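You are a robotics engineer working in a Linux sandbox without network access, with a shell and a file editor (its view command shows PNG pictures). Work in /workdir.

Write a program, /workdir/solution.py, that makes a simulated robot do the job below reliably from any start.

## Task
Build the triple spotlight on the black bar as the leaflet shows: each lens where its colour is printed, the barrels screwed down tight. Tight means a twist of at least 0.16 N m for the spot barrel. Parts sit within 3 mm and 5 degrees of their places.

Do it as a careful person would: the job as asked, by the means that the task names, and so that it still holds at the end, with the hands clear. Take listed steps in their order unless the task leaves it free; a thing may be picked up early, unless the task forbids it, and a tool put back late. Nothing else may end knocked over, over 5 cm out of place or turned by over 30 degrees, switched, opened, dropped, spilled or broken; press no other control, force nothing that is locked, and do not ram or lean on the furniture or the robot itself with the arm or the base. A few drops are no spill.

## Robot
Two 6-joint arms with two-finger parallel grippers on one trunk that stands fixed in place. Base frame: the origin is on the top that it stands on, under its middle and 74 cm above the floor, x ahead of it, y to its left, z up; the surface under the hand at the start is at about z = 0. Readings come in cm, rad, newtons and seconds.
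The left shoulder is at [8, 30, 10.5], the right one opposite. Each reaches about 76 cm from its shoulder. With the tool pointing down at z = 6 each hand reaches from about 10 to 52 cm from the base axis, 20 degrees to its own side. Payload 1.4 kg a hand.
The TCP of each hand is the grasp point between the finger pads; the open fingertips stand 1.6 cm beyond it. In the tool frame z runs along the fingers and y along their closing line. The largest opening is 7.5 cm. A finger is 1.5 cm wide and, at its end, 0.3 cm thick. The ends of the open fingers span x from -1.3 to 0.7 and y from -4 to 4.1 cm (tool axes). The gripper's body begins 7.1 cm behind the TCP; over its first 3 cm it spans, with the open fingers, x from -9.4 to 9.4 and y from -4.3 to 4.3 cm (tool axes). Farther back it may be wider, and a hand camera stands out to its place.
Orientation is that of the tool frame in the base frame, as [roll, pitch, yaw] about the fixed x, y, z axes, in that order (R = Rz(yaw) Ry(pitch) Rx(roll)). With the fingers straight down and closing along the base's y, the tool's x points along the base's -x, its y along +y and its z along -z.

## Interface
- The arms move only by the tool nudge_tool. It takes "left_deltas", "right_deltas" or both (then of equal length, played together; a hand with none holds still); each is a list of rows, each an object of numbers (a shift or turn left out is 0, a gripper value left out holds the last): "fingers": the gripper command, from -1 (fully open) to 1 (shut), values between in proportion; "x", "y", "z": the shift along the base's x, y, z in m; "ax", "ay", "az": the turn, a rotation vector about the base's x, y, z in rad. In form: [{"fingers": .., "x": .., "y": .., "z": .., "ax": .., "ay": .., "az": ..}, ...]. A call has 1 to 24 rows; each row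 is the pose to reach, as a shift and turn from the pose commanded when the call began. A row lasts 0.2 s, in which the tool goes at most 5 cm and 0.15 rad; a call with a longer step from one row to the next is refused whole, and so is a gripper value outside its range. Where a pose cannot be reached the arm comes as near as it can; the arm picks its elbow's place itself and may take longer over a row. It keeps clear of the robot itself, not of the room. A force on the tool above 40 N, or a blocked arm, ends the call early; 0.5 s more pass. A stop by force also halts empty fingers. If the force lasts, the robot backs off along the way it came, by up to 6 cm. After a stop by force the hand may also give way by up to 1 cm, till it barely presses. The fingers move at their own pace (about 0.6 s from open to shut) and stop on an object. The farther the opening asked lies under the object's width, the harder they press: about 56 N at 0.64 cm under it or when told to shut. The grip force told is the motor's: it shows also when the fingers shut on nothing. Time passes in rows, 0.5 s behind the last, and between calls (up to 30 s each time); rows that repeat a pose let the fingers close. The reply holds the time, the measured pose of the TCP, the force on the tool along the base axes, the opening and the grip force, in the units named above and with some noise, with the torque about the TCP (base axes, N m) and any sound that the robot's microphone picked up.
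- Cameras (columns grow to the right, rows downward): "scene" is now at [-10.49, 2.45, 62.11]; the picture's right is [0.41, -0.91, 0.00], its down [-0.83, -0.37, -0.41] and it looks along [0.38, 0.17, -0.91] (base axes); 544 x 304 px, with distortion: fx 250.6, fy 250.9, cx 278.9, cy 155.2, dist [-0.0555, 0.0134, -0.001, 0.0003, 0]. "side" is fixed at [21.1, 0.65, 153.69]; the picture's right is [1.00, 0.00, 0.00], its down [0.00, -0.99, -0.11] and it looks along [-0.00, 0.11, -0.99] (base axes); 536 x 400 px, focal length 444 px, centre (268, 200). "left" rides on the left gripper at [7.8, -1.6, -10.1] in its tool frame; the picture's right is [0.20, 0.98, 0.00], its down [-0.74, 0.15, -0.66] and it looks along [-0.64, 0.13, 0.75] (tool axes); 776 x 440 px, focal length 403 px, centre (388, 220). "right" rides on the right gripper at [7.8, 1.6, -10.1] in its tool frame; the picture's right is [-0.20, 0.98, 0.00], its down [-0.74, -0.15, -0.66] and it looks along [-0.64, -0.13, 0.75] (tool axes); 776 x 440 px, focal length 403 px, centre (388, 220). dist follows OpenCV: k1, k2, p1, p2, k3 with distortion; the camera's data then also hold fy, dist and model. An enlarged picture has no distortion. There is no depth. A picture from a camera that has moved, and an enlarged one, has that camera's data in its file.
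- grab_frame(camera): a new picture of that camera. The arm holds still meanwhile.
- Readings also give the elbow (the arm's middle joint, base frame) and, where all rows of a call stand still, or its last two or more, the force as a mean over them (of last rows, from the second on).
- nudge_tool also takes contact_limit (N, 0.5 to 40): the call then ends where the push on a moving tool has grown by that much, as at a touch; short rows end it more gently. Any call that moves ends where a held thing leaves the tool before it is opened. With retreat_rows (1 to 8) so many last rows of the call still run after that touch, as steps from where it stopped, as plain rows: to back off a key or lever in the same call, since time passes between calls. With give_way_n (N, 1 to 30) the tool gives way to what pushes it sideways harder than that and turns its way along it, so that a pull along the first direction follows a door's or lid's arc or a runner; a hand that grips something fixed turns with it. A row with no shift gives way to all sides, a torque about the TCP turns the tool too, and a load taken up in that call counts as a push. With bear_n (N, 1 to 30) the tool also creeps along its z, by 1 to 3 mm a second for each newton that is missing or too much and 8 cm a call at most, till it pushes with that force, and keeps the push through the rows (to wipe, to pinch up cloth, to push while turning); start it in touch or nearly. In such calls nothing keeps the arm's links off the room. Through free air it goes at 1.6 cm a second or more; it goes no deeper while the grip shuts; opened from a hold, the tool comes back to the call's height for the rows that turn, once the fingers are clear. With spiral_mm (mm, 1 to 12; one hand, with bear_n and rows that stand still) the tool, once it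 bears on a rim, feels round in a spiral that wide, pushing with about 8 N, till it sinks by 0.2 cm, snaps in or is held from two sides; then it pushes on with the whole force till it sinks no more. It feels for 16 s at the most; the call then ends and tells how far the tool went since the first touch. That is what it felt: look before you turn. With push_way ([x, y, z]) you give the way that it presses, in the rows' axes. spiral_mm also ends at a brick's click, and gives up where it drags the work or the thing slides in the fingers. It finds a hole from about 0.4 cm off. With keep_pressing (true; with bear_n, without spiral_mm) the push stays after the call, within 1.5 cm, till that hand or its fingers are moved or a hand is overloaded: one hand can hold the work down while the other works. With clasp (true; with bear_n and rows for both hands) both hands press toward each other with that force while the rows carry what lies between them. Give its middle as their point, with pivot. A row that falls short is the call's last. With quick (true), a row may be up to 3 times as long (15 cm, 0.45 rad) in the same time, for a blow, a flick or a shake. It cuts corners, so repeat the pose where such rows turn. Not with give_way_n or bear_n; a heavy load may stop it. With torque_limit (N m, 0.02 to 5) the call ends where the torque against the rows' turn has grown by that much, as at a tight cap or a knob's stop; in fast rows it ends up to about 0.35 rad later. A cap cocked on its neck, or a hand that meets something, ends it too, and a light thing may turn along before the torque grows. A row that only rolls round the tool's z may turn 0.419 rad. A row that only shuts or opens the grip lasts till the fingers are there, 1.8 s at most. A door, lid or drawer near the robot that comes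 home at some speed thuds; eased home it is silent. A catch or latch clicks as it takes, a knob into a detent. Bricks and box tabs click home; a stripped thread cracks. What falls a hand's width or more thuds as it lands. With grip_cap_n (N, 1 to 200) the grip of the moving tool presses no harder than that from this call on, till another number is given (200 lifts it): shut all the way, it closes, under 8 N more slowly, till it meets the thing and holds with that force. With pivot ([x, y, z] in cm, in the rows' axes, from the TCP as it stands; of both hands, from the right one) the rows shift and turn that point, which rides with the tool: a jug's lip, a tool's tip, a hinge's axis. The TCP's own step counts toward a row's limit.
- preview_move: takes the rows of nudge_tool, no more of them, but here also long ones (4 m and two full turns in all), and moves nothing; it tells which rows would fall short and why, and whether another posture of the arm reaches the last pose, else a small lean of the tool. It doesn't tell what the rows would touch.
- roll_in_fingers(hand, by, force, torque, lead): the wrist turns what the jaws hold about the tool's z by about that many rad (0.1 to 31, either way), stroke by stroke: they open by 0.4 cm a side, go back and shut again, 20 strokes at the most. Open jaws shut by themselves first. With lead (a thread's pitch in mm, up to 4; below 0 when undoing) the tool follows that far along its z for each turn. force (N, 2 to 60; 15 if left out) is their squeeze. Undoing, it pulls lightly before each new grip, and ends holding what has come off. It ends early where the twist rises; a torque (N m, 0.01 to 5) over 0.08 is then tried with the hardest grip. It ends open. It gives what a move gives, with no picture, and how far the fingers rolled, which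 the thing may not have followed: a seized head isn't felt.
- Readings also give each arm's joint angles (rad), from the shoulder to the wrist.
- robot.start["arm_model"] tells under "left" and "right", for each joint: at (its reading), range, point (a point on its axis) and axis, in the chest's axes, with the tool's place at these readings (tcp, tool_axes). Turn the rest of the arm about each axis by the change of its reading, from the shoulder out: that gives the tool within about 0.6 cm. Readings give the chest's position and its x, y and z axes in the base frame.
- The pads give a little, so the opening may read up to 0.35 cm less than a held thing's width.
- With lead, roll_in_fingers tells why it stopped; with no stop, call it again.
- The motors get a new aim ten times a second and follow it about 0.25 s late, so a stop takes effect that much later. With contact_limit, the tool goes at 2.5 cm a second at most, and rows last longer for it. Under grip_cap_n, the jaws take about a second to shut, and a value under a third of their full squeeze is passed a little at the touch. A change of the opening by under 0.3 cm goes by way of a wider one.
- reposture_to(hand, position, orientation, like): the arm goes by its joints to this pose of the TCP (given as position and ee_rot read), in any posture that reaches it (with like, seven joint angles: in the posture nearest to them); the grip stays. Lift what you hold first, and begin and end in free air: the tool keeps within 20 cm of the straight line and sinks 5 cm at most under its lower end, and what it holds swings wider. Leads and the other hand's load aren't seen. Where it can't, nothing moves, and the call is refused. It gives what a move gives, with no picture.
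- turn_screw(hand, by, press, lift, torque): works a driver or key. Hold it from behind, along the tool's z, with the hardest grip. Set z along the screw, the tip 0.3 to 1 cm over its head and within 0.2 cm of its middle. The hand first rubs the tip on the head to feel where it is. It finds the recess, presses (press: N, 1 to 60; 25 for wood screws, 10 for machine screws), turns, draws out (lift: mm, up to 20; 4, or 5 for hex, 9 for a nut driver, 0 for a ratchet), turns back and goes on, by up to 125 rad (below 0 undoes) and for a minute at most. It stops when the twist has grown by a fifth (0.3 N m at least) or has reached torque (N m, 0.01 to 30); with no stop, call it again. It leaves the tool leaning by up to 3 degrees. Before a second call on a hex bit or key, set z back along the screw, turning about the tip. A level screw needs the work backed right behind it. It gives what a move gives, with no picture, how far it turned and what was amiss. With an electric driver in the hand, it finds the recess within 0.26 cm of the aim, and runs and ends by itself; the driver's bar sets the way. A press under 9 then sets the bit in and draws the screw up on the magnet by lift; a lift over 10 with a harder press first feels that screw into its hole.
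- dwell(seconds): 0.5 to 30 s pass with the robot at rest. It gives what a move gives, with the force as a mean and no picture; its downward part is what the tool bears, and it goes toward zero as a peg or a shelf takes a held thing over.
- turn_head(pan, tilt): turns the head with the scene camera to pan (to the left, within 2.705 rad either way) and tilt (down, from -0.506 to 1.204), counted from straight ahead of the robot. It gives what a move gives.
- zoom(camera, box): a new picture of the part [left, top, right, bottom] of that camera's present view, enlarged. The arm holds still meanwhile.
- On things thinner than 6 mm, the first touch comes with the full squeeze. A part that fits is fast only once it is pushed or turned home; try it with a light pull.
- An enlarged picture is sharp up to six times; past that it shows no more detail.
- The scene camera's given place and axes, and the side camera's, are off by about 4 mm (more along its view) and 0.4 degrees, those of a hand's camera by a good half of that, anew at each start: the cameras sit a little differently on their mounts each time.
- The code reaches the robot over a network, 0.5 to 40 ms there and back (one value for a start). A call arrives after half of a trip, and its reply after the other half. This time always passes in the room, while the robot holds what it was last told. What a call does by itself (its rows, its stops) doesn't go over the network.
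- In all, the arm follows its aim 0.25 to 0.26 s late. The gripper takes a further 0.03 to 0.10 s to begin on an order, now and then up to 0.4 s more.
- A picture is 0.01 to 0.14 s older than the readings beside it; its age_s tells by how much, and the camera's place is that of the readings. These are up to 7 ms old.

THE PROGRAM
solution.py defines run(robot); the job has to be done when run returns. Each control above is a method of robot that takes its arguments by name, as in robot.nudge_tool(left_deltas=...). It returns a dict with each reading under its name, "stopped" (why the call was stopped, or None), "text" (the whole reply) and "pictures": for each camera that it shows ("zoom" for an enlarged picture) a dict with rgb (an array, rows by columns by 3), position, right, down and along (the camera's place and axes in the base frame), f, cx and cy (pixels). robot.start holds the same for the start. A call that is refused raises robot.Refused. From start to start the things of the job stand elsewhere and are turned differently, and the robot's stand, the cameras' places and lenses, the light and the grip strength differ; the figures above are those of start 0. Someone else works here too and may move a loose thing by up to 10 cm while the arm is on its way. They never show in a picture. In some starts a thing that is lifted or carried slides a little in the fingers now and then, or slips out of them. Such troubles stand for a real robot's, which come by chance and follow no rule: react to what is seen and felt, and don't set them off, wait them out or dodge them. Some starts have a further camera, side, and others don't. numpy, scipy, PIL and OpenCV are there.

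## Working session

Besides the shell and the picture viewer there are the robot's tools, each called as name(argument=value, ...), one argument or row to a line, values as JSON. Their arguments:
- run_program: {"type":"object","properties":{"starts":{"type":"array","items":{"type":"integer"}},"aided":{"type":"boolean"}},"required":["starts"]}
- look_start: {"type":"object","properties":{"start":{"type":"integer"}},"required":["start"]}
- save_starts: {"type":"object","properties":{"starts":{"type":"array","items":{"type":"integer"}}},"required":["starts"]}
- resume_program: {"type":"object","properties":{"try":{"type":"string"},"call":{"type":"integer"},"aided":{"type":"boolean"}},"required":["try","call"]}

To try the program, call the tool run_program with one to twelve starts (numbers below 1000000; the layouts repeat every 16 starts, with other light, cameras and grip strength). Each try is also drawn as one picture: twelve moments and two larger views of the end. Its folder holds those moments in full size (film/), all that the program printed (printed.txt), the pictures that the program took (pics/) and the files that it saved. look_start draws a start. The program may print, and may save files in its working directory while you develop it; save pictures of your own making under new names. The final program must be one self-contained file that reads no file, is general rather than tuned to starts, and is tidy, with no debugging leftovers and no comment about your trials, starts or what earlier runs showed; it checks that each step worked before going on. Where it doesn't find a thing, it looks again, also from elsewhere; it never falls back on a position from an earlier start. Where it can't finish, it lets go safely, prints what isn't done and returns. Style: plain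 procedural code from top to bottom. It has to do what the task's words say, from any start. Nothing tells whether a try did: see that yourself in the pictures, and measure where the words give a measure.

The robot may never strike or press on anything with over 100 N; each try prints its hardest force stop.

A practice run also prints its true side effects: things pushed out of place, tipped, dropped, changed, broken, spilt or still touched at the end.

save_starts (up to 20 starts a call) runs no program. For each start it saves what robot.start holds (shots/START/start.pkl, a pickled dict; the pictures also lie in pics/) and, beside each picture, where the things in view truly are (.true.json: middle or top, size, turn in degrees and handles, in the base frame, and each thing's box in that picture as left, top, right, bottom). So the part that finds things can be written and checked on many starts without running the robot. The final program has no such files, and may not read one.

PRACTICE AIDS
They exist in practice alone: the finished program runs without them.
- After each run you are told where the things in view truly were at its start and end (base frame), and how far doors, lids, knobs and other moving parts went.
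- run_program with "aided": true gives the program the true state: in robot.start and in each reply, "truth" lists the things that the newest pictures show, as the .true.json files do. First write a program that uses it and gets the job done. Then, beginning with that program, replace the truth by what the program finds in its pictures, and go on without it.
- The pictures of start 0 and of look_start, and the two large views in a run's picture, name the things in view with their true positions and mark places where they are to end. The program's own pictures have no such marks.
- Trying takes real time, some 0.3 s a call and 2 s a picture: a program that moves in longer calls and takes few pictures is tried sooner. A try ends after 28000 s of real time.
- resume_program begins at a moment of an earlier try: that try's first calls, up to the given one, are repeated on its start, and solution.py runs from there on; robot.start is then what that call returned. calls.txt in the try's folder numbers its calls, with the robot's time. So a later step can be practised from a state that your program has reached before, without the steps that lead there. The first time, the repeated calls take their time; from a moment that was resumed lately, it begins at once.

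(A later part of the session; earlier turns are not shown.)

```bash
cd /workdir; cat src/50_plan.py src/60_map.py
```

```text
# ---------------------------------------------------------------- choosing grasps and ways that are clear

def extent(kind):
    """A part's radius and height."""
    solids = PARTS[kind]["solids"]
    return solids[0][0], 3.6 if kind == "sink" else solids[-1][2]


def open_width(kind):
    return min(7.5, 2 * extent(kind)[0] + 2.2)


def hand_points(width):
    """Points on the fingers, the gripper's body and the camera, in the tool frame."""
    points = [np.array(list(itertools.product((6.2, 7.8, 9.4), (-3.2, -1.6, 0, 1.6, 3.2), (-8.2, -11.5))))]
    points.append(np.array(list(itertools.product(np.linspace(-9.4, 1.5, 6), np.linspace(-4.3, 4.3, 5), (-7.1, -14)))))
    for side in (-1, 1):
        corners = finger_points(width, side)
        for a, b in ((0, 1), (1, 2), (2, 3), (3, 4), (2, 5), (4, 5), (5, 8), (6, 7), (7, 8)):
            points.append(np.linspace(corners[a], corners[b], 5))
    return np.vstack(points)


def robot_columns(working):
    """Standing cylinders (x, y, radius, top) for the head's leaning mast, the arms' bases and the idle arm."""
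    columns = [(2.0, 0.0, 5.5, 1.5)] + [(1.5 - 0.25 * z, 0.0, 3.2, z + 4.0) for z in range(0, 40, 4)]
    for hand in HANDS:
        x, y, _ = ARMS[hand]["shoulder"]
        columns += [(x, y, 8.2, 9.6 if hand == working else 45.0)] + [(x - 0.5, y + dy, 6.1, 6.4) for dy in (-6.2, 6.2)]
    return columns


def columns_of(world, hand, without=None):
    """The same for all that stands on the table, except for one loose thing or one stack."""
    columns = robot_columns(hand)
    for thing in world["loose"]:
        (x, y, z), (radius, height) = thing["pose"][:3, 3], extent(thing["kind"])
        columns += [] if thing is without else [(x, y, radius, z + height)]
    if world["bar"] is not None:
        columns += [(*carry(world["bar"], (x, 0, 0))[:2], 4.6, BAR_TOP) for x in np.linspace(-13, 13, 9)]
        for x, stack in zip(SEATS, world["stacks"]):
            top = PARTS[stack[-1]]["seat"] + extent(stack[-1])[1] if stack else COLLAR_TOP
            if stack is not without:
                columns.append((*carry(world["bar"], (x, 0, 0))[:2], 2.8 if "barrel" in stack else 2.4, top))
    return np.array(columns)


def clearances(points, columns):
    sideways = np.hypot(points[:, :1] - columns[:, 0], points[:, 1:2] - columns[:, 1]) - columns[:, 2]
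    return np.maximum(sideways, points[:, 2:] - columns[:, 3]).min(1)


def gap_to_upper_arm(hand, joints, points):
    offsets = (points - ARMS[hand]["shoulder"]) @ turn([0, 0, joints[0]]) - [2.0, 0, 0]
    along = np.array([np.sin(joints[1]), 0, np.cos(joints[1])])
    return np.linalg.norm(offsets - np.clip(offsets @ along, 0, 26.4)[:, None] * along, axis=1).min() - 4.0


def overhang(world, points):
    return sample(world["overhang"], (points[None, :, :2] - MAP_LOW)[..., ::-1] + 0.5)[0]


def crowding(world, hand, joints, points, columns):
    """How near the hand comes to things: a cost, and the least gap.

    What stands past the bare table is either as high as a carton or higher and leaning back.
    """
    points = carry(tool_pose(hand, joints), points)
    gap = min(clearances(points, columns).min(), gap_to_upper_arm(hand, joints, points))
    beyond = overhang(world, points) + 2.0
    cost = 0.1 * max(0.0, beyond.max()) + 0.5 * max(0.0, (beyond - 0.4 * points[:, 2]).max())
    cost += 1.5 * np.clip(np.minimum(beyond - 0.5, 2 * (11.0 - points[:, 2])).max(), 0, 4)
    return cost + 1.5 * max(0.0, 1.6 - gap) ** 2, gap


def strain(world, hand, tools, points, columns):
    """What speaks against working at these poses: little room for the joints or around the hand."""
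    costs = []
    for tool in tools:
        joints = joints_for(hand, tool)
        if joint_room(joints) < 0.04:
            return np.inf
        cost, gap = crowding(world, hand, joints, points, columns)
        if gap < 0.2:
            return np.inf
        costs.append(cost + 12 * max(0.0, 0.16 - joint_room(joints)) + 0.1 * abs(joints[5]))
    return max(costs)


def grasp_pose(kind, position, heading, tilt):
    """The tool's pose with the pads' ends on the part's axis and their lowest corner at the part's grip height."""
    rotation = pointing(heading, tilt)
    across = np.clip(0.05 + 0.6 * tilt, -0.2, 0.3)
    corner = FINGER_INNER[0 if tilt > 0 else 1, 0]
    point = position + UP * (PARTS[kind]["tip"] + (corner - across) * np.sin(tilt))
    return pose(point - rotation @ [across, 0, 1.48], rotation)


def grasp_costs(world, hand, kind, position, without, rise):
    """The strain of each tilt and heading at a place and so far above it; more for those that failed there."""
    points, columns = hand_points(open_width(kind)), columns_of(world, hand, without)
    columns = columns[np.linalg.norm(columns[:, :2] - position[:2], axis=1) < 26]
    columns = np.vstack([columns, robot_columns(hand)[:1]])
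    mishaps = [tool for tool in ARMS[hand]["mishaps"] if np.linalg.norm(tool[:2, 3] - position[:2]) < 8]
    costs = np.full((len(TILTS), len(HEADINGS)), np.inf)
    for (i, tilt), (j, heading) in itertools.product(enumerate(TILTS), enumerate(HEADINGS)):
        tool = grasp_pose(kind, position, heading, tilt)
        costs[i, j] = strain(world, hand, (tool, raised(tool, rise)), points, columns) + abs(tilt)
        costs[i, j] += sum(2.5 * np.exp(-2 * ((tool - mishap)[:3, :3] ** 2).sum()) for mishap in mishaps)
    return costs


def seat_position(world, kind, seat):
    return carry(world["bar"], (SEATS[seat], 0, PARTS[kind]["seat"]))


def seat_costs(world, hand, kind, seat):
    """The same at a seat. Looking along the bar, the camera would see little of it past a barrel."""
    position, rise = seat_position(world, kind, seat), PARTS[kind]["depth"] + 1.2
    blindness = (0.6 if kind == "barrel" else 0.1) * np.cos(HEADINGS - yaw_of(world["bar"])) ** 2
    return grasp_costs(world, hand, kind, position, world["stacks"][seat], rise) + 8 * TILTS[:, None] ** 2 + blindness


def cheapest(start, end, steps=None):
    """The best grasp for a move: its cost, tilt and the headings at both ends, so many steps apart if given."""
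    steps = range(len(HEADINGS)) if steps is None else steps
    costs = np.array([start + np.roll(end, -step, axis=1) for step in steps])
    k, i, j = np.unravel_index(costs.argmin(), costs.shape)
    return dict(cost=costs[k, i, j], tilt=TILTS[i], heading=HEADINGS[j], end_heading=HEADINGS[j] + HEADINGS[1] * steps[k])


def free_spots(world, hands, count=4):
    """Bare places on the table that lie well for these hands."""
    places = level_grid((6, -60), (50, 60), 2.0, 0.0).reshape(-1, 3)
    room = np.minimum(clearances(places, columns_of(world, None)), -overhang(world, places) - 2)
    costs = np.maximum(0, 7.5 - room) ** 2 + np.where(room < 4, np.inf, 0)
    for hand in hands:
        costs += 0.15 * np.maximum(0, np.abs(np.linalg.norm((places - ARMS[hand]["shoulder"])[:, :2], axis=1) - 28) - 8) ** 2
    spots = []
    for index in np.argsort(costs):
        if len(spots) < count and costs[index] < np.inf and all(np.linalg.norm(places[index] - s) > 7 for s in spots):
            spots.append(places[index])
    return spots


def direct_move(world, thing, start, end):
    steps = None
    if thing["kind"] in KEYED:
        step = int(round((yaw_of(world["bar"]) - yaw_of(thing["pose"])) / HEADINGS[1]))
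        steps = (step, step + len(HEADINGS) // 2)
    return cheapest(start, end, steps)


def choose_move(world, things):
    """The next move of one of these things: to a seat, or first to a spot from which it is easier to fit."""
    kind = things[0]["kind"]
    seats = [seat for seat, stack in enumerate(world["stacks"]) if kind not in stack]
    at_seat = {(hand, seat): seat_costs(world, hand, kind, seat) for hand in HANDS for seat in seats}
    moves, at_spot = [], []
    for thing, hand in itertools.product(things, HANDS):
        start = grasp_costs(world, hand, kind, thing["pose"][:3, 3], thing, 2.5)
        for seat in [seat for seat in seats if thing["colour"] in (None, world["colours"][seat])]:
            move = dict(thing=thing, hand=hand, seat=seat, spot=None, **direct_move(world, thing, start, at_seat[hand, seat]))
            move["cost"] += 0.0 if len(world["stacks"][seat]) == ORDER.index(kind) else np.inf
            moves.append(move)
            if move["cost"] < 3 or start.min() == np.inf:
                continue
            at_spot = at_spot or [(spot, {side: grasp_costs(world, side, kind, spot, None, 2.5) for side in HANDS})
                                  for spot in free_spots(world, HANDS) + free_spots(world, [hand], count=1)]
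            for spot, costs in at_spot:
                onward = min(cheapest(costs[side], at_seat[side, seat])["cost"] for side in HANDS)
                relay = cheapest(start, costs[hand])
                moves.append({**move, **relay, "spot": spot, "cost": relay["cost"] + onward + 2 + 3 * thing["relays"]})

    def best(thing, seat):
        fitting = [move for move in moves if move["thing"] is thing and move["seat"] == seat]
        return min(fitting, key=lambda move: move["cost"], default=dict(cost=np.inf))

    count = min(len(things), len(seats))
    plans = [[best(thing, seat) for thing, seat in zip(some, order)]
             for some in itertools.combinations(things, count) for order in itertools.permutations(seats, count)]
    plan = min(plans, key=lambda plan: sum(min(move["cost"], 1e3) for move in plan))
    move = min(plan, key=lambda move: move["cost"])
    if move["cost"] == np.inf:
        raise Setback("no %s can be taken to the bar" % kind)
    return move


def cruising_height(hand):
    """The TCP's height at which the hand and its load pass over everything."""
    held = ARMS[hand]["held"]
    return 14.5 + (PARTS[held["kind"]]["tip"] if held else 0)


def at_least(tool, height):
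    return raised(tool, max(0.0, height - tool[2, 3]))


def swing_over(hand, start, end, radius):
    """A way between two poses at cruising height, the arm being drawn in to the radius while it swings."""
    stops = []
    for tool in (start, end):
        offset = (tool[:3, 3] - ARMS[hand]["shoulder"]) * [1, 1, 0]
        stops.append(pose(-unit(offset) * max(0.0, np.linalg.norm(offset) - radius)) @ tool)
    stops = [nearest_joints(hand, tool) for tool in (start, *stops, end)]
    path = []
    for first, last in zip(stops, stops[1:]):
        length = np.linalg.norm((tool_pose(hand, last) - tool_pose(hand, first))[:3, 3])
        for joints in np.linspace(first, last, int(max(length / 3.2, np.abs(last - first).max() / 0.11)) + 2)[1:]:
            path.append(nearest_joints(hand, at_least(tool_pose(hand, joints), cruising_height(hand))))
    return path


def travel(robot, world, hand, tool):
    """Rises, swings over on the clearest way and comes down to the pose."""
    now, points, columns = tool_now(hand), hand_points(7.5), columns_of(world, hand)
    start, end = at_least(now, cruising_height(hand)), at_least(tool, cruising_height(hand))
    ways = [swing_over(hand, start, end, radius) for radius in (99, 44, 38, 32, 26, 20)]
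    way = min(ways, key=lambda way: sum(crowding(world, hand, joints, points, columns)[0] ** 2 + 0.01 for joints in way))
    follow(robot, hand, straight(hand, now, start, 2.5) + way + straight(hand, end, tool))


def around_shoulder(hand, swing, radius, turned=0.0):
    """A pose at a safe height; the swing and the hand's turn count outward."""
    side = np.sign(ARMS[hand]["shoulder"][1])
    position = ARMS[hand]["shoulder"] * [1, 1, 0] + turn([0, 0, side * swing]) @ [radius, 0, 0]
    return pose(position + UP * max(17.0, cruising_height(hand)), pointing(side * (swing + turned)))


def resting_pose(hand):
    return around_shoulder(hand, 1.05, 19.0)


def is_parked(hand):
    return np.linalg.norm(tool_now(hand) - resting_pose(hand)) < 3


def park(robot, world, hand):
    if not is_parked(hand):
        travel(robot, world, hand, resting_pose(hand))


def make_way(robot, world, hand):
    park(robot, world, HANDS[1 - HANDS.index(hand)])
# ---------------------------------------------------------------- mapping the table

def alone(kind):
    return [(kind, np.eye(4))]


def assembly(world):
    """The bar and all that is fitted to it, as a rigid group."""
    return alone("bar") + [(kind, pose((SEATS[seat], 0, PARTS[kind]["seat"])))
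                           for seat, stack in enumerate(world["stacks"]) for kind in stack]


def loads(hands):
    """The kinds and poses of the parts that these hands hold."""
    return [(ARMS[hand]["held"]["kind"], tool_now(hand) @ ARMS[hand]["held"]["pose"])
            for hand in hands if ARMS[hand]["held"]]


def sweep(robot, pans, dips):
    """Enlarged pictures from the head, side by side and one below the other."""
    lens, views = robot.start["pictures"]["scene"], []
    for pan in pans:
        robot.turn_head(pan=pan, tilt=1.01)
        for dip in dips:
            middle = np.array([lens["cx"], lens["cy"] + lens["f"] * np.tan(dip)])
            views.append(enlarged(robot, "scene", middle, 0.22 * lens["f"]))
    return views


def head_view(robot, point, radius):
    """A picture from the head that shows so many cm around the point."""
    robot.turn_head(pan=float(np.arctan2(point[1], point[0] + 10)), tilt=1.01)
    whole = as_view(robot.grab_frame(camera="scene")["pictures"]["scene"])
    return enlarged(robot, "scene", project(whole, point), radius * pixels_per_cm(whole, point))


def read_colours(world, view, bar):
    warmth = printed_warmth(view, bar)
    if world["colours"] is None and warmth.max() > 0.4 and warmth.min() < -0.25 and abs(np.median(warmth)) < 0.2:
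        world["colours"] = [("blue", "white", "amber")[rank] for rank in np.argsort(np.argsort(warmth))]


def find_bar(robot, world, guesses):
    """Brings the bar's pose up to date from the head; gives the picture and the pose that the bar has in it."""
    group = assembly(world)
    for bar in guesses:
        if world["bar"] is not None:
            bar = bar @ upright((0, 0, 0), np.pi * np.round(wrapped(yaw_of(world["bar"]) - yaw_of(bar)) / np.pi))
        view = head_view(robot, carry(bar, (0, 0, 3)), 14)
        bar = search_shift(view, visible_edges(view, group, bar), 2.0, 0.5) @ bar
        bar, confirmed = fit_edges(view, group, bar, (0.7, 0.01, 0.04), reach=0.4)
        if confirmed > CONFIRMED:
            world["bar"] = upright(bar[:3, 3] * [1, 1, 0], yaw_of(bar))
            return view, bar
    raise Setback("the bar was not found")


def loose_parts(world, view):
    """The parts in a picture that stand on the bare table, and are neither on the bar nor in a hand."""
    placed = [(kind, world["bar"] @ local) for kind, local in assembly(world)] + loads(HANDS)
    solids = [solid for kind, member in placed for solid in solids_of(kind, member)]
    things = []
    for thing in spot_parts(view):
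        top = carry(thing["pose"], [(0, 0, PARTS[thing["kind"]]["face"][1])])
        if overhang(world, top)[0] < 1.5 and not hidden(top, view["pose"][:3, 3], solids, 0.0)[0]:
            things.append(dict(thing, pose=search_yaw(view, thing["kind"], thing["pose"]), relays=0))
    return things


def label(thing):
    return thing["kind"], thing["colour"]


def label_at(world, seat, kind):
    return kind, world["colours"][seat] if kind == "lens" else None


def shortfall(world):
    """For each sort of part, how many more are still to be fitted than are known to be on the table or in a hand."""
    counts = Counter(label_at(world, seat, kind)
                     for seat, stack in enumerate(world["stacks"]) for kind in ORDER[len(stack):])
    counts.subtract(map(label, world["loose"] + [arm["held"] for arm in ARMS.values() if arm["held"]]))
    return counts


def missing(world):
    return +shortfall(world)


def add_unknown(world, things):
    """Adds those things to the map that are not in it yet."""
    for thing in things:
        if all(distance(thing, known) > (5.5 if label(known) == label(thing) else 3.5) for known in world["loose"]):
            world["loose"].append(thing)


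def strike_off_strays(world, view, bar):
    """Corrects the record of a seat whose uppermost part has come off."""
    for seat, stack in enumerate(world["stacks"]):
        if stack and not shows_on_seat(view, bar, seat, stack[-1], 0.25):
            left_over = shortfall(world)[label_at(world, seat, stack[-1])] < 0
            if left_over or len(stack) > 1 and shows_on_seat(view, bar, seat, stack[-2], 0.0):
                stack.pop()
                world["turned"][seat], world["tight"][seat] = 0.0, False


def find_on_seats(world, view, bar):
    """A missing part may have been dropped onto its seat. A barrel stays there; others are to be fitted anew."""
    for seat, stack in enumerate(world["stacks"]):
        for kind, colour in [label_at(world, seat, kind) for kind in ORDER[len(stack):][:1]]:
            if (kind, colour) in missing(world) and shows_on_seat(view, bar, seat, kind, 0.75):
                placed = upright(seat_position(world, kind, seat), yaw_of(bar))
                if kind == "barrel":
                    stack.append(kind)
                else:
                    world["loose"].append(dict(kind=kind, colour=colour, pose=placed, relays=0))


def vantage(robot, world, hand, tool):
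    """A pose beside the given one from which the camera sees most of the bar past the fingers and their load."""
    held, view = ARMS[hand]["held"], as_view(robot.start["pictures"][hand])
    points, columns, options = hand_points(7.5), columns_of(world, hand), []
    for back, side in itertools.product((0, 2.5, 5), (0, -5, 5)):
        option = pose(tool[:3, :3] @ (back, side, 0) * [1, 1, 0]) @ tool
        view.update(pose=option @ ARMS[hand]["mount"], tool=option, width=ARMS[hand]["width"])
        edges = visible_edges(view, assembly(world), world["bar"], [(held["kind"], option @ held["pose"])] if held else [])
        seen = in_frame(view, project(view, edges[:, :3]), 50).sum()
        options.append((min(strain(world, hand, [option], points, columns), 9) - 2 * np.log(seen + 1), option))
    return min(options, key=lambda option: option[0])[1]


def look_for_colours(robot, world):
    for hand, turned in itertools.product(HANDS, (-np.pi / 2, np.pi / 2)):
        tool = pose(carry(world["bar"], (0, 0, 18)), pointing(yaw_of(world["bar"]) + turned))
        if world["colours"] is None and joint_room(joints_for(hand, raised(tool, -8))) > 0.1:
            make_way(robot, world, hand)
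            travel(robot, world, hand, vantage(robot, world, hand, tool))
            view = hand_view(robot, hand)
            if sight_bar(world, hand, view, 1, FAR, assembly(world)):
                read_colours(world, view, world["bar"])
    if world["colours"] is None:
        raise Setback("the colours on the bar could not be read")


def survey(robot, world):
    """Maps the table from the head. A part that does not show is taken from the last map, or sought by hand."""
    views = sweep(robot, np.linspace(-1.2, 1.2, 5) + 0.2 * np.sin(2.0 * world["setbacks"]), (-0.29, 0.0, 0.29))
    world["overhang"] = overhang_map(world["first views"] + views)
    bar_view, bar = find_bar(robot, world, [bar for bar in (spot_bar(views), world["bar"]) if bar is not None])
    earlier = world["loose"] or distinct([thing for view in world["first views"] for thing in loose_parts(world, view)])
    world["loose"] = distinct([thing for view in views for thing in loose_parts(world, view)])
    read_colours(world, bar_view, bar)
    look_for_colours(robot, world)
    strike_off_strays(world, bar_view, bar)
    for thing in earlier:
        if label(thing) in missing(world):
            add_unknown(world, [thing])
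    find_on_seats(world, bar_view, bar)
    for lookout, hand in itertools.product(LOOKOUTS, HANDS):
        if missing(world) and not ARMS[hand]["held"]:
            make_way(robot, world, hand)
            travel(robot, world, hand, around_shoulder(hand, *lookout))
            add_unknown(world, loose_parts(world, hand_view(robot, hand)))
```

```bash
cd /workdir; cat src/70_handle.py src/80_run.py
```

```text
# ---------------------------------------------------------------- picking up and setting down

def fit_part(view, kind, placed, reach, spread, yaw_reach=0.0):
    """Seeks a part within the reach of where it is expected; gives its pose and how well the picture confirms it."""
    placed = search_shift(view, visible_edges(view, alone(kind), placed), reach, min(reach, 1.5)) @ placed
    placed, confirmed = fit_edges(view, alone(kind), placed, spread, reach=min(0.25, reach / 2))
    if yaw_reach:
        placed = search_yaw(view, kind, placed, yaw_reach)
        placed, confirmed = fit_edges(view, alone(kind), placed, spread, reach=0.12)
    return placed, confirmed


def sight_part(robot, hand, thing, reach, spread):
    """Brings a standing part's pose up to date from a close picture; tells whether the part is there."""
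    radius, height = extent(thing["kind"])
    view = hand_view(robot, hand, carry(thing["pose"], (0, 0, 0.6 * height)), radius + 0.25 * height + reach + 0.2)
    placed, confirmed = fit_part(view, thing["kind"], thing["pose"], reach, spread, np.pi / 2)
    if confirmed > CONFIRMED:
        thing["pose"] = level(hand, view, placed, thing["pose"][2, 3])
    return confirmed > CONFIRMED


def forget(world, thing):
    world["loose"] = [other for other in world["loose"] if other is not thing]


def on_bar(thing):
    return thing["pose"][2, 3] > 1.0


def whereabouts(world, view, thing):
    """Where a part may be: at the nearest of its sort in the picture that is no other known one, or as mapped."""
    rivals = [known for known in world["loose"] if label(known) == label(thing) and known is not thing]
    found = [other for other in loose_parts(world, view) if label(other) == label(thing) and not on_bar(thing)
             and all(distance(other, rival) > min(distance(other, thing), 5.5) for rival in rivals)]
    found = sorted(found, key=lambda other: distance(other, thing))[:1]
    return [other["pose"] for other in found + [thing] if distance(other, thing) < 14]


def grasp_of(move):
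    return grasp_pose(move["thing"]["kind"], move["thing"]["pose"][:3, 3], move["heading"], move["tilt"])


def approach(robot, world, move):
    """Takes the hand over the part and looks; tells whether the move still suits what it sees."""
    hand, thing = move["hand"], move["thing"]
    planned = dict(thing)
    make_way(robot, world, hand)
    ARMS[hand]["fingers"] = 1 - open_width(thing["kind"]) / 3.75
    travel(robot, world, hand, grasp_of(move) @ pose((0, 0, -9)))
    view, found = hand_view(robot, hand), False
    for guess in whereabouts(world, view, thing):
        if not found:
            thing["pose"] = guess
            found = sight_part(robot, hand, thing, 2.5, (2, 0.06, 1))
    around = [other for other in loose_parts(world, aim_view(view, hand)) if distance(other, thing) < 16]
    if not found or any(distance(other, thing) < 2 and label(other) != label(thing) for other in around):
        forget(world, thing)
        raise Setback("a %s is no longer where it was" % thing["kind"])
    count = len(world["loose"])
    add_unknown(world, around)
    turned = wrapped(yaw_of(thing["pose"]) - yaw_of(planned["pose"]), np.pi) if thing["kind"] in KEYED else 0.0
    return distance(thing, planned) < 2.5 and abs(turned) < 0.15 and len(world["loose"]) == count


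def grip(robot, hand, kind, force=FIRM_GRIP):
    """Shuts the fingers; tells whether they hold something as wide as that kind of part."""
    set_opening(robot, hand, 0.0, grip_cap_n=force)
    return -0.5 < ARMS[hand]["width"] - 2 * extent(kind)[0] < 0.3


def pick_up(robot, world, move):
    hand, thing = move["hand"], move["thing"]
    arm, kind = ARMS[hand], thing["kind"]
    above = extent(kind)[1] - PARTS[kind]["tip"] + 0.5
    for height, reach, spread in [(above, 0.8, (1, 0.02, 0.1))] + [(0.0, 0.4, (1, 0.01, 0.05))] * 4:
        settle(robot, hand, raised(grasp_of(move), height))
        if not sight_part(robot, hand, thing, reach, spread):
            raise Setback("a %s was lost from sight" % kind)
        miss = (tool_now(hand) - grasp_of(move))[:3, 3]
        if np.linalg.norm(miss[:2]) < 0.2 and abs(miss[2]) < 0.1:
            break
    if np.linalg.norm(miss[:2]) > 0.6 or abs(miss[2]) > 0.28:
        raise Setback("the fingers do not get to a %s" % kind)
    if not grip(robot, hand, kind):
        raise Setback("the fingers missed a %s" % kind)
    forget(world, thing)
    arm["held"] = dict(thing, pose=inverse(tool_now(hand)) @ thing["pose"], width=arm["width"],
                       end_yaw=yaw_of(thing["pose"]) + move["end_heading"] - move["heading"])
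    lift(robot, hand, 2.5)


def let_go(robot, hand):
    """Opens the fingers without any load on them; gives the part with its pose."""
    arm = ARMS[hand]
    held, arm["held"] = arm["held"], None
    relax(robot, hand)
    thing = dict(held, pose=tool_now(hand) @ held["pose"])
    set_opening(robot, hand, open_width(held["kind"]))
    return thing


def set_down(robot, world, hand, spot):
    held = ARMS[hand]["held"]
    tool = upright(spot, held["end_yaw"]) @ inverse(held["pose"])
    make_way(robot, world, hand)
    travel(robot, world, hand, raised(tool, 9.0))
    seen = loose_parts(world, hand_view(robot, hand))
    add_unknown(world, [thing for thing in seen if np.linalg.norm(thing["pose"][:3, 3] - spot) < 10])
    if clearances(spot[None], columns_of(world, hand))[0] < 3.5:
        raise Setback("the spot chosen for a %s is taken" % held["kind"])
    follow(robot, hand, run_in(hand, raised(tool, 2.0), 0.8))
    for _ in range(7):
        height = tool_now(hand)[2, 3]
        sink_by(robot, hand, 0.7)
        if height - tool_now(hand)[2, 3] < 0.3:
            break
    thing = let_go(robot, hand)
    world["loose"].append(dict(thing, pose=upright(thing["pose"][:3, 3] * [1, 1, 0], yaw_of(thing["pose"])),
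                               relays=thing["relays"] + 1))
    lift(robot, hand, extent(held["kind"])[1] + 1.0)


# ---------------------------------------------------------------- fitting a part

def locate(view, group, placed, centre, doubt, blockers):
    """The pose of a group that the picture confirms best, of those within the doubt, and how well it does."""
    moves = search_moves(view, visible_edges(view, group, placed, blockers), centre, doubt)
    fits = [fit_edges(view, group, move @ placed, (2 * doubt[0], doubt[1], doubt[1]), blockers) for move in moves]
    return max(fits, key=lambda fit: fit[1], default=(placed, 0.0))


def sight_bar(world, hand, view, seat, doubt, group, blockers=()):
    """Brings the bar's pose up to date from a picture of one seat; tells whether the picture confirms it."""
    centre = carry(world["bar"], (SEATS[seat], 0, 4.0))
    fits = [locate(view, group, world["bar"], centre, doubt, blockers)]
    if fits[0][1] < CERTAIN:
        fits.append(locate(view, group, fits[0][0], centre, NEAR, blockers))
    bar, confirmed = max(fits, key=lambda fit: fit[1])
    if confirmed > CONFIRMED:
        world["bar"] = level(hand, view, bar, yaw=yaw_of(world["bar"]))
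    return confirmed > CONFIRMED


def sight_held(hand, view):
    """Brings the held part's pose in the hand up to date; it may have slid in the fingers."""
    held = ARMS[hand]["held"]
    expected = view["tool"] @ held["pose"]
    placed, confirmed = fit_part(view, held["kind"], expected, 0.3, (0.3, 0.02, 0.05))
    if confirmed < CERTAIN:
        placed, confirmed = max((placed, confirmed), fit_part(view, held["kind"], expected, 1.5, (1, 0.2, 0.2), 0.3),
                                key=lambda fit: fit[1])
    if confirmed < CONFIRMED:
        raise Setback("a %s does not show in the fingers" % held["kind"])
    held["pose"] = inverse(view["tool"]) @ placed
    return placed


def seat_pose(world, kind, seat, yaw):
    """The pose of a fitted part, as near to the yaw as its key allows."""
    place = world["bar"] @ pose((SEATS[seat], 0, PARTS[kind]["seat"]))
    yaw = wrapped(yaw - yaw_of(place))
    return place @ upright((0, 0, 0), np.round(yaw / np.pi) * np.pi if kind in KEYED else yaw)


def fitting_pose(world, hand, seat, height):
    """The tool's pose with the held part so high over its seat."""
    held = ARMS[hand]["held"]
    return raised(seat_pose(world, held["kind"], seat, held["end_yaw"]), height) @ inverse(held["pose"])


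def measure(robot, world, hand, seat, doubt=CLOSE):
    """Looks at the held part and the bar; gives the part's pose as seen from its seat."""
    held = ARMS[hand]["held"]
    kind = held["kind"]
    middle = carry(tool_now(hand) @ held["pose"], (0, 0, extent(kind)[1] / 2 - 0.8))
    for doubt in (doubt, FAR):
        view = hand_view(robot, hand, middle, 4.5 if doubt == CLOSE and kind != "barrel" else 100.0)
        if sight_bar(world, hand, view, seat, doubt, assembly(world), [(kind, sight_held(hand, view))]):
            return inverse(seat_pose(world, kind, seat, held["end_yaw"])) @ tool_now(hand) @ held["pose"]
    raise Setback("the bar is no longer where it was")


def line_up(robot, world, hand, seat, height, within):
    """Brings the held part to hang so high over its seat; gives its pose as seen from there."""
    for _ in range(4):
        settle(robot, hand, fitting_pose(world, hand, seat, height))
        offset = measure(robot, world, hand, seat)
        if np.linalg.norm(offset[:2, 3]) < within and lean_of(offset) < 0.04 and abs(yaw_of(offset)) < 0.035:
            break
    return offset


def slide_in(robot, world, hand, seat):
    """Lets the held part down into its seat, feeling for the way in if it may stand on the rim."""
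    arm = ARMS[hand]
    depth = PARTS[arm["held"]["kind"]]["depth"]
    for _ in range(3):
        offset = line_up(robot, world, hand, seat, depth + 0.3, 0.07)
        sink_by(robot, hand, offset[2, 3] - depth + 0.65)
        offset = measure(robot, world, hand, seat)
        for _ in range(2):
            if 0.1 < offset[2, 3] < depth - 0.25:
                sink_by(robot, hand, offset[2, 3] + 0.4)
                offset = measure(robot, world, hand, seat)
        if offset[2, 3] > 0.18 and lean_of(offset) < 0.1:
            relax(robot, hand)
            send(robot, hand, [arm["command"]] * 4, bear_n=8, spiral_mm=3, push_way=[0, 0, -1])
            arm["command"] = nearest_joints(hand, raised(tool_now(hand), -0.8))
            offset = measure(robot, world, hand, seat)
        if offset[2, 3] < max(0.3, depth / 2.5) and np.linalg.norm(offset[:2, 3]) < 0.35 and lean_of(offset) < 0.1:
            return
        relax(robot, hand)
        lift(robot, hand, depth + 1.0 - offset[2, 3])
    raise Setback("a %s would not go into its seat" % arm["held"]["kind"])


def slip_over(robot, world, hand, seat):
    """Lowers the held barrel over the stack, stage by stage, until it rests on the thread."""
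    depth = PARTS["barrel"]["depth"]
    offset = line_up(robot, world, hand, seat, depth + 0.5, 0.12)
    sink_by(robot, hand, offset[2, 3] - depth + 1.0)
    if measure(robot, world, hand, seat)[2, 3] > depth - 0.4:
        raise Setback("a barrel would not go over its lens")
    glide(robot, hand, fitting_pose(world, hand, seat, 3.5), 0.5)
    measure(robot, world, hand, seat)
    for _ in range(3):
        offset = line_up(robot, world, hand, seat, 1.5, 0.08)
        sink_by(robot, hand, offset[2, 3] + 0.1)
        offset = measure(robot, world, hand, seat)
        if offset[2, 3] < 0.75 and lean_of(offset) < 0.06:
            return
        relax(robot, hand)
    raise Setback("a barrel would not go onto its thread")


def inspect(robot, world, hand, seat, thing):
    """Looks at a part that has been let go on a seat. If it does not sit there, it counts as loose again."""
    kind, stack = thing["kind"], world["stacks"][seat]
    local = inverse(world["bar"]) @ thing["pose"]
    view = hand_view(robot, hand, thing["pose"][:3, 3], 5.5)
    below = [member for member in assembly(world) if member[0] != kind or member[1][0, 3] != SEATS[seat]]
    if not sight_bar(world, hand, view, seat, CLOSE, below + [(kind, local)]):
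        raise Setback("a %s does not show on the bar" % kind)
    placed, confirmed = fit_part(view, kind, world["bar"] @ local, 0.6, (0.4, 0.06, 0.06))
    if confirmed < CONFIRMED or not sight_bar(world, hand, view, seat, CLOSE, below, [(kind, placed)]):
        raise Setback("a %s does not show on the bar" % kind)
    placed = fit_part(view, kind, world["bar"] @ local, 0.6, (0.4, 0.06, 0.06))[0]
    offset = inverse(seat_pose(world, kind, seat, thing["end_yaw"])) @ placed
    height, aside = offset[2, 3], np.linalg.norm(offset[:2, 3])
    if not -0.7 < height < max(0.36, 0.6 * PARTS[kind]["depth"]) or aside > 0.45 or lean_of(offset) > 0.13:
        print("A %s does not sit as it should and is taken again." % kind)
        del stack[len(stack) - (2 if height < -0.7 else 1):]
        world["loose"].append(dict(thing, pose=upright(placed[:3, 3], yaw_of(placed))))


def mount(robot, world, hand, seat):
    """Fits the held part, lets go and checks that it sits."""
    kind = ARMS[hand]["held"]["kind"]
    over = fitting_pose(world, hand, seat, PARTS[kind]["depth"] + 3.5)
    travel(robot, world, hand, vantage(robot, world, hand, over) if kind == "barrel" else over)
    measure(robot, world, hand, seat, FAR)
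    settle(robot, hand, fitting_pose(world, hand, seat, PARTS[kind]["depth"] + 1.2))
    measure(robot, world, hand, seat, NEAR)
    (slip_over if kind == "barrel" else slide_in)(robot, world, hand, seat)
    thing = let_go(robot, hand)
    world["stacks"][seat].append(kind)
    lift(robot, hand, 1.5)
    if kind != "barrel":
        inspect(robot, world, hand, seat, thing)


# ---------------------------------------------------------------- screwing a barrel down

def plan_strokes(world, seat):
    """The hand and the tilt with which the barrel is turned best, and the headings along a stroke."""
    options = []
    for hand in HANDS:
        costs = grasp_costs(world, hand, "barrel", seat_position(world, "barrel", seat), world["stacks"][seat], 2.0)
        for steps in range(3, 25, 3):
            worst = np.max([np.roll(costs, step, axis=1) for step in range(steps + 1)], axis=0) + 8 * TILTS[:, None] ** 2
            i, j = np.unravel_index(worst.argmin(), worst.shape)
            options.append((worst[i, j] + 15 / steps, hand, TILTS[i], HEADINGS[j], steps))
    cost, hand, tilt, first, steps = min(options)
    if cost == np.inf:
        raise Setback("a barrel is out of reach")
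    return hand, tilt, first - 0.95 * HEADINGS[1] * np.arange(steps + 1)


def stroke(robot, hand, grasps, snug):
    """Grips the barrel, turns it along these poses while pressing it down lightly, lets go and turns back.

    A snug barrel is gripped firmly and turned step by step until it is tight. Returns the greatest twist read.
    """
    if not grip(robot, hand, "barrel", FIRM_GRIP if snug else LIGHT_GRIP):
        raise Setback("the fingers missed a barrel")
    path = [nearest_joints(hand, raised(tool, -0.5)) for tool in grasps]
    twist, passed = 0.0, 1
    while passed < (min(len(path), 8) if snug else len(path)) and twist < TIGHT_TWIST:
        piece = np.linspace(path[passed - 1], path[passed], 3)[1:] if snug else path[1:]
        for part in np.array_split(piece, 2):
            if twist < TIGHT_TWIST:
                follow(robot, hand, part, free=False)
                twist = max(twist, ARMS[hand]["twist"])
        passed = passed + 1 if snug else len(path)
    relax(robot, hand)
    set_opening(robot, hand, 7.5)
    follow(robot, hand, [nearest_joints(hand, tool) for tool in grasps[passed - 2::-1]])
    return twist


def screw_down(robot, world, seat):
    hand, tilt, headings = plan_strokes(world, seat)
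    barrel = dict(kind="barrel", pose=upright(seat_position(world, "barrel", seat) + 0.25 * UP))

    def grasps():
        return [grasp_pose("barrel", barrel["pose"][:3, 3], heading, tilt) for heading in headings]

    def look(reach, spread):
        if not sight_part(robot, hand, barrel, reach, spread):
            raise Setback("a barrel does not show on the bar")

    make_way(robot, world, hand)
    ARMS[hand]["fingers"] = -1.0
    travel(robot, world, hand, raised(grasps()[0], 5.0))
    look(2.5, (2, 0.06, 0.1))
    twist, span = 0.0, headings[0] - headings[-1]
    for _ in range(int(45 / span)):
        for _ in range(3):
            if np.linalg.norm((tool_now(hand) - grasps()[0])[:3, 3]) > 0.35:
                settle(robot, hand, grasps()[0])
                look(0.8, (1, 0.02, 0.1))
        snug = twist > SNUG_TWIST
        twist = stroke(robot, hand, grasps(), snug)
        world["turned"][seat] += 0.0 if snug else span
        look(0.8, (1, 0.02, 0.1))
        world["tight"][seat] = snug and twist >= TIGHT_TWIST and world["turned"][seat] > LEAST_TURN
        if snug and twist >= TIGHT_TWIST:
            break
    if not world["tight"][seat]:
        raise Setback("a barrel is not down and tight")


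# ---------------------------------------------------------------- the job

def check_cameras(robot):
    """Finds how each hand's camera sits, once, with the hand held over the open table."""
    for hand in [hand for hand in HANDS if not ARMS[hand]["checked"]]:
        ARMS[hand]["checked"] = True
        for swing in (0.0, 0.35, 0.7):
            glide(robot, hand, around_shoulder(hand, swing, 22.0), 3.0)
            if calibrate_mount(robot, hand):
                break


def progress(world):
    return sum(map(len, world["stacks"])) + sum(world["tight"])


def next_step(robot, world):
    """Tightens a barrel that is on its thread, takes off what lies askew on the bar, or fits the next part."""
    for seat, stack in enumerate(world["stacks"]):
        if "barrel" in stack and not world["tight"][seat]:
            return screw_down(robot, world, seat)
    for _ in range(4):
        kind = ORDER[min(map(len, world["stacks"]))]
        things = list(filter(on_bar, world["loose"]))[:1] or [thing for thing in world["loose"] if thing["kind"] == kind]
        if not things:
            raise Setback("no %s is to be seen" % kind)
        move = choose_move(world, things)
        if approach(robot, world, move):
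            break
    pick_up(robot, world, move)
    if move["spot"] is None:
        mount(robot, world, move["hand"], move["seat"])
    else:
        set_down(robot, world, move["hand"], move["spot"])


def withdraw(robot, world):
    """Takes both hands up and out of the way, the empty ones open."""
    for hand in HANDS:
        arm = ARMS[hand]
        relax(robot, hand)
        if not arm["held"] and arm["width"] < 6.0:
            set_opening(robot, hand, min(7.5, max(6.2, arm["width"] + 2.0)))
        glide(robot, hand, at_least(tool_now(hand), cruising_height(hand)), 1.0)
    for hand in HANDS:
        park(robot, world, hand)


def empty_hands(robot, world):
    """Sets whatever a hand still holds down on the bare table."""
    for hand in HANDS:
        held = ARMS[hand]["held"]
        if held:
            points, columns, options = hand_points(open_width(held["kind"])), columns_of(world, hand), []
            for spot, yaw in itertools.product(free_spots(world, [hand]), HEADINGS):
                tool = upright(spot, yaw) @ inverse(held["pose"])
                options.append((strain(world, hand, (tool, raised(tool, 2.5)), points, columns), yaw, spot))
            cost, held["end_yaw"], spot = min(options, key=lambda option: option[0], default=(np.inf, 0.0, None))
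            if cost == np.inf:
                raise Setback("there is no room to set a %s down" % held["kind"])
            set_down(robot, world, hand, spot)


def take_stock(world, setback):
    """Notes where a step failed, and drops the last correction of the arms' readings, which may be to blame."""
    print("Looking again, as %s." % setback)
    world["setbacks"] += 1
    for hand, arm in ARMS.items():
        if not is_parked(hand):
            arm["mishaps"].append(tool_now(hand))
        usual = np.median(arm["errors"], axis=0)
        arm.update(slant=usual[:3], rise=usual[3])


def report(world):
    undone = ["%s at seat %d" % (kind, seat + 1)
              for kind in ORDER for seat, stack in enumerate(world["stacks"]) if kind not in stack]
    undone += ["tightening at seat %d" % (seat + 1) for seat, tight in enumerate(world["tight"]) if not tight]
    print("Not done: " + ", ".join(undone) if undone else "The spotlight is built and its barrels are tight.")


def run(robot):
    set_up_arms(robot)
    world = dict(loose=[], bar=None, colours=None, stacks=[[], [], []], turned=[0.0] * 3, tight=[False] * 3,
                 overhang=np.full((1, 1), -10, np.float32), setbacks=0)
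    world["first views"] = sweep(robot, (1.15, -1.15), (-0.29, 0.0))
    mapped, best, steps = False, 0, 0
    while not all(world["tight"]) and world["setbacks"] < 7 and steps < 90:
        try:
            steps += 1
            if not mapped:
                check_cameras(robot)
                withdraw(robot, world)
                survey(robot, world)
                empty_hands(robot, world)
                mapped = True
            next_step(robot, world)
            if all(world["tight"]):
                withdraw(robot, world)
                strike_off_strays(world, *find_bar(robot, world, [world["bar"]]))
            if progress(world) > best:
                best, world["setbacks"] = progress(world), 0
        except (Setback, robot.Refused) as setback:
            take_stock(world, setback)
            mapped = False
    try:
        withdraw(robot, world)
        empty_hands(robot, world)
        withdraw(robot, world)
    except (Setback, robot.Refused) as setback:
        print("The hands could not be cleared, as %s." % setback)
    report(world)
```

```bash
cd /workdir; cat dev/trace.py dev/devlog.py dev/ctx.sh dev/truth.py dev/ds.py dev/replay.py dev/ed.py; ps aux | grep replay | head; ls runs/024_start75 | head -30; ls runs/024_start*/views.pkl
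```

```text
# ---- dev tracing
import time as _time, traceback as _tb
np.set_printoptions(precision=2, suppress=True, linewidth=200)
_T = dict(f=open('trace.txt', 'w'), robot=None, depth=0, n=0, view=None, items=[], tag='', t0=_time.time(), simt=0)
def _log(*a): print('%4d' % (_T['robot']._n if _T['robot'] else 0), ' ' * _T['depth'], *a, file=_T['f'], flush=True)
def _pv(T): return np.r_[T[:3, 3] * 10, np.degrees(turn_vector(T))].round(1)
def _bias(h): return np.r_[np.degrees(ARMS[h]['slant']), ARMS[h]['rise'] * 10].round(1)
def _flush():
    if _T['view'] is not None:
        im = _T['view']['rgb'][:, :, ::-1].copy()
        for key, (px, c) in _T['items'].items():
            col = (0, 255, 0) if key == 'bar' else (0, 0, 255)
            for q in px: cv2.circle(im, (int(q[0] * 16 - 8), int(q[1] * 16 - 8)), 18, col, -1, cv2.LINE_AA, 4)
        cv2.putText(im, ' '.join('%s %.2f' % (k, c) for k, (p, c) in _T['items'].items()), (3, 34), 0, .6, (0, 255, 255), 2)
        cv2.imwrite('o%04d.jpg' % _T['vn'], im, [cv2.IMWRITE_JPEG_QUALITY, 85])
    _T['view'] = None
_fit0 = fit_edges
def fit_edges(view, group, placed, spread, blockers=(), reach=0.25):
    P, c = _fit0(view, group, placed, spread, blockers, reach)
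    if _T['view'] is not view: _flush(); _T.update(view=view, items={}, vn=_T['robot']._n)
    _T['items'][group[0][0]] = (project(view, visible_edges(view, group, P, blockers)[:, :3]), c)
    _T.setdefault('confs', []).append('%s %.2f' % (group[0][0], c))
    return P, c
_loc0 = locate
def locate(view, group, placed, centre, doubt, blockers):
    n = len(_T.setdefault('confs', [])); P, c = _loc0(view, group, placed, centre, doubt, blockers)
    _T['confs'][n:] = ['bar %.2f' % c]
    if _T['view'] is view: _T['items']['bar'] = (project(view, visible_edges(view, group, P, blockers)[:, :3]), c)
    return P, c
def _confs():
    s = ','.join(_T.get('confs', [])); _T['confs'] = []; return '[' + s + ']'
def _wrap(name, before=None, after=None):
    fn = globals()[name]
    def w(*a, **k):
        pre = before(*a, **k) if before else None
        if isinstance(pre, str): _log(name, pre)
        _T['depth'] += 1
        try: r = fn(*a, **k)
        except Setback as e:
            _log('!!', name, e, _confs()); _flush(); raise
        finally: _T['depth'] -= 1
        if after: _log(name, *after(r, pre, *a, **k))
        return r
    globals()[name] = w
def _said(r): return [l for l in r['text'].split('\n') if l and not l.startswith(('left_', 'right_', 'left j', 'right j', 'chest', 'head', 'time', 'Picture', 'picture'))]
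_send0 = send
def send(robot, hand, commands, **o):
    r = _send0(robot, hand, commands, **o); _T['simt'] = r['time']
    s = _said(r)
    if r['stopped'] or s or 'torque_limit' in o: _log('send', hand, o, 'F', r[hand + '_force'], 'M', r[hand + '_wrist_torque'], r['stopped'] or '', s or '')
    return r
_wrap('survey', lambda *a: '', lambda r, p, robot, w: (_confs(), w['colours'], _pv(w['bar']), [(t['kind'], *t['pose'][:2, 3].round().astype(int).tolist()) for t in w['loose']], dict(missing(w)), [len(s) for s in w['stacks']]))
_wrap('calibrate_mount', None, lambda r, p, robot, h: (h, r, _confs()))
_wrap('approach', lambda robot, w, m: '%s %s at %s seat %d spot %s cost %.1f tilt %g head %.2f->%.2f  t=%.0f real=%.0f' % (m['hand'], label(m['thing']), m['thing']['pose'][:2, 3].round(1), m['seat'], m['spot'], m['cost'], m['tilt'], m['heading'], m['end_heading'], _T['simt'], _time.time() - _T['t0']), lambda r, *a: (r,))
_wrap('sight_part', lambda robot, h, t, *a: t['pose'].copy(), lambda r, p, robot, h, t, *a: (r, _confs(), 'change', _pv(inverse(p) @ t['pose']), 'bias', _bias(h)))
_wrap('grip', None, lambda r, p, robot, h, *k: (r, ARMS[h]['width']))
_wrap('measure', lambda robot, w, h, *a: (w['bar'].copy(), ARMS[h]['held']['pose'].copy()), lambda r, p, robot, w, h, *a: (_confs(), 'rel', _pv(r), 'inhand', _pv(inverse(p[1]) @ ARMS[h]['held']['pose']), 'bar', _pv(inverse(p[0]) @ w['bar'])[:2], 'bias', _bias(h)))
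_fp0 = fit_part
def fit_part(*a, **k):
    r = _fp0(*a, **k); _T['part'] = r[0]; return r
_wrap('inspect', None, lambda r, p, robot, w, h, seat, t: (_confs(), _pv(inverse(seat_pose(w, t['kind'], seat, t['end_yaw'])) @ _T['part']), 'bias', _bias(h)))
_wrap('sink_by', lambda robot, h, d, **k: tool_now(h)[2, 3], lambda r, p, robot, h, d, **k: ('%.2f went %.2f' % (d, p - tool_now(h)[2, 3]), 'F', r[h + '_force']))
for _n in ('pick_up', 'mount', 'set_down', 'screw_down', 'withdraw'): _wrap(_n, lambda *a: '')
_wrap('vantage', None, lambda r, p, robot, w, h, t: (_pv(inverse(t) @ r)[:3],))
_wrap('plan_strokes', None, lambda r, *a: (r[0], r[1], len(r[2])))
_wrap('stroke', None, lambda r, p, robot, h, g, snug: (snug, r, [(t['yaw'], t['centre'][2]) for t in robot._last.get('truth', []) if t['name'] == 'spot barrel' and t['centre'][2] > 4]))
_run0 = run
def run(robot):
    robot = _Log(robot); _T['robot'] = robot
    try: _run0(robot)
    except Exception: _log(_tb.format_exc()); raise
    finally: _flush(); _log('end t=%.0f real=%.0f' % (_T['simt'], _time.time() - _T['t0']))


class _Log:
    def __init__(self, robot):
        import pickle
        self._r = robot; self.start = robot.start; self.Refused = robot.Refused
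        self._f = open('log.pkl', 'wb'); self._p = pickle; self._n = 0
        self._put('start', {}, robot.start)
    def _put(self, name, kw, r):
        q = dict(r)
        if 'pictures' in q:
            q['pictures'] = {k: dict(v, rgb=cv2.imencode('.jpg', v['rgb'][:, :, ::-1], [cv2.IMWRITE_JPEG_QUALITY, 97, cv2.IMWRITE_JPEG_SAMPLING_FACTOR, cv2.IMWRITE_JPEG_SAMPLING_FACTOR_444])[1]) for k, v in q['pictures'].items()}
        self._p.dump((name, kw, q), self._f); self._f.flush()
    def note(self, tag, **kw):
        self._p.dump(('note', tag, kw), self._f); self._f.flush()
    def __getattr__(self, name):
        fn = getattr(self._r, name)
        def call(**kw):
            import time; t = time.time(); r = fn(**kw); self._n += 1; self._last = r; self._put(name, kw, dict(r, real=(t, time.time()))); return r
        return call
#!/bin/bash
# ctx.sh dir from to [width]
awk -v a=$2 -v b=$3 '$1>=a && $1<=b' /workdir/runs/$1/trace.txt | grep -v "send.*\['stops so far[^']*'\]$" | cut -c1-${4:-190}
import sys; sys.path.insert(0,'/workdir/dev')
from vis import *
log=readlog('/workdir/runs/'+sys.argv[1]+'/log.pkl'); a,b=int(sys.argv[2]),int(sys.argv[3]); pat=sys.argv[4] if len(sys.argv)>4 else ''
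last=None
for i,(n,k,r) in enumerate(log):
    if a<=i<=b and n!='note':
        t=sorted((x['name'][-6:],tuple(x.get('centre',x.get('top'))),x.get('yaw')) for x in r.get('truth',[]) if pat in x['name'])
        if t!=last and t: print(i,n,t); last=t
import pickle,glob,copy,numpy as np,cv2,sys
sys.path.insert(0,'/workdir/dev')
from sv import lib
cv2.setNumThreads(1)
NAMES={'heat sink':'sink','led module':'led','reflector cup':'cup','spot barrel':'barrel','amber lens':'lens','white lens':'lens','blue lens':'lens'}
def records(pat='022',fns=('measure','inspect')):
    for f in sorted(glob.glob('/workdir/runs/%s*/views.pkl'%pat)):
        for r in pickle.load(open(f,'rb')):
            if r['fn'] in fns: r['run']=f.split('/')[-2].split('start')[1]; yield r
def restore(L,r):
    L['ARMS'].clear(); L['ARMS'].update(copy.deepcopy(r['arms']))
    v=dict(copy.deepcopy(r['view']),rgb=cv2.imread(r['png'])[:,:,::-1].copy())
    return copy.deepcopy(r['world']),v
def true_stacks(r):
    b=[t for t in r['truth'] if t['name']=='ceiling bar']
    return b[0] if b else None
def draw(L,v,groups,text=''):
    im=v['rgb'][:,:,::-1].copy()
    for edges,col in groups:
        for q in L['project'](v,edges[:,:3]): cv2.circle(im,(int(q[0]*16-8),int(q[1]*16-8)),18,col,-1,cv2.LINE_AA,4)
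    cv2.putText(im,text,(3,20),0,.6,(0,255,255),2); return im
def sheet(ims,cols,name='/tmp/m.png',w=620):
    ims=[cv2.resize(i,(w,int(w*i.shape[0]/i.shape[1])),interpolation=cv2.INTER_AREA) for i in ims]
    h=max(i.shape[0] for i in ims); ims=[np.pad(i,((0,h-i.shape[0]),(0,0),(0,0))) for i in ims]
    ims+=[0*ims[0]]*(-len(ims)%cols)
    cv2.imwrite(name,np.vstack([np.hstack(ims[i:i+cols]) for i in range(0,len(ims),cols)]))
"""Replays a logged run through its own solution.py and dumps the state at each hand picture."""
import sys, os, copy, pickle, time, inspect as insp
sys.path.insert(0,'/workdir/dev')
import numpy as np, cv2
cv2.setNumThreads(1)
from vis import readlog
d=sys.argv[1].rstrip('/'); log=[e for e in readlog(d+'/log.pkl') if e[0]!='note']
src=open(d+'/solution.py').read(); src=src[:src.index('class _Log:')]
g={}; exec(compile(src,'old','exec'),g)
import glob
pics=sorted([f for f in glob.glob(d+'/pics/*.png') if not os.path.basename(f).startswith('000_')],key=lambda f:int(os.path.basename(f).split('_')[0]))
PIC={i:f for i,f in zip([i for i,e in enumerate(log) if i and e[2].get('pictures')],pics)}
class End(BaseException): pass
class Fake:
    class Refused(Exception): pass
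    def __init__(s): s.n=0; s.start=s.reply(0); s.bad=0
    def reply(s,i):
        r=dict(log[i][2]); 
        if 'pictures' in r:
            r['pictures']={k:dict(v,rgb=cv2.imread(PIC[i] if i else '%s/pics/000_%s.png'%(d,k))[:,:,::-1].copy()) for k,v in r['pictures'].items()}
        return r
    def __getattr__(s,name):
        def call(**kw):
            s.n+=1
            if s.n>=len(log): raise End()
            if log[s.n][0]!=name: print('diverged at',s.n,name,log[s.n][0]); raise End()
            if name=='zoom' and kw['box']!=log[s.n][1]['box']: s.bad+=1
            return s.reply(s.n)
        return call
R=Fake(); W={}; out=[]
gr=g['withdraw']
def withdraw(robot,world): W['w']=world; gr(robot,world)
g['withdraw']=withdraw
hv=g['hand_view']
def hand_view(robot,hand,*a):
    v=hv(robot,hand,*a); f=sys._getframe(1); loc=f.f_locals
    w={k:x for k,x in W.get('w',{}).items() if k not in('first views','overhang')}
    out.append(copy.deepcopy(dict(n=R.n,png=os.path.abspath(PIC[R.n]),hand=hand,fn=f.f_code.co_name,caller=f.f_back.f_code.co_name,view={k:x for k,x in v.items() if k!='rgb'},arms=g['ARMS'],world=w,
        args={k:loc[k] for k in('seat','reach','doubt','kind','local','thing','spread') if k in loc},truth=log[R.n][2].get('truth',[]))))
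    return v
g['hand_view']=hand_view
t=time.time()
try: g['run'](R)
except End: pass
except Exception as e: print('exception',repr(e))
pickle.dump(out,open(d+'/views.pkl','wb')); print(d,'calls',R.n,'of',len(log),'box mismatches',R.bad,'views',len(out),'cpu',round(time.time()-t))
def edit(p,*pairs):
    p='/workdir/'+p; s=open(p).read()
    for a,b in pairs:
        assert s.count(a)==1,(p,a,s.count(a))
        s=s.replace(a,b)
    open(p,'w').write(s)
def between(p,a,b,new):
    p='/workdir/'+p; s=open(p).read(); i=s.index(a); j=s.index(b,i) if b else len(s)
    open(p,'w').write(s[:i]+new+s[j:])
agent     6861  0.0  0.0   4320  2672 ?        S    17:10   0:00 grep replay
calls.txt
film
film.png
log.pkl
o0008.jpg
o0010.jpg
o0039.jpg
o0042.jpg
o0044.jpg
o0046.jpg
o0051.jpg
o0053.jpg
o0055.jpg
o0057.jpg
o0059.jpg
o0061.jpg
o0063.jpg
o0067.jpg
o0075.jpg
o0078.jpg
o0080.jpg
o0082.jpg
o0112.jpg
o0117.jpg
o0125.jpg
o0133.jpg
o0135.jpg
o0137.jpg
o0142.jpg
o0144.jpgls: cannot access 'runs/024_start*/views.pkl': No such file or directory
```

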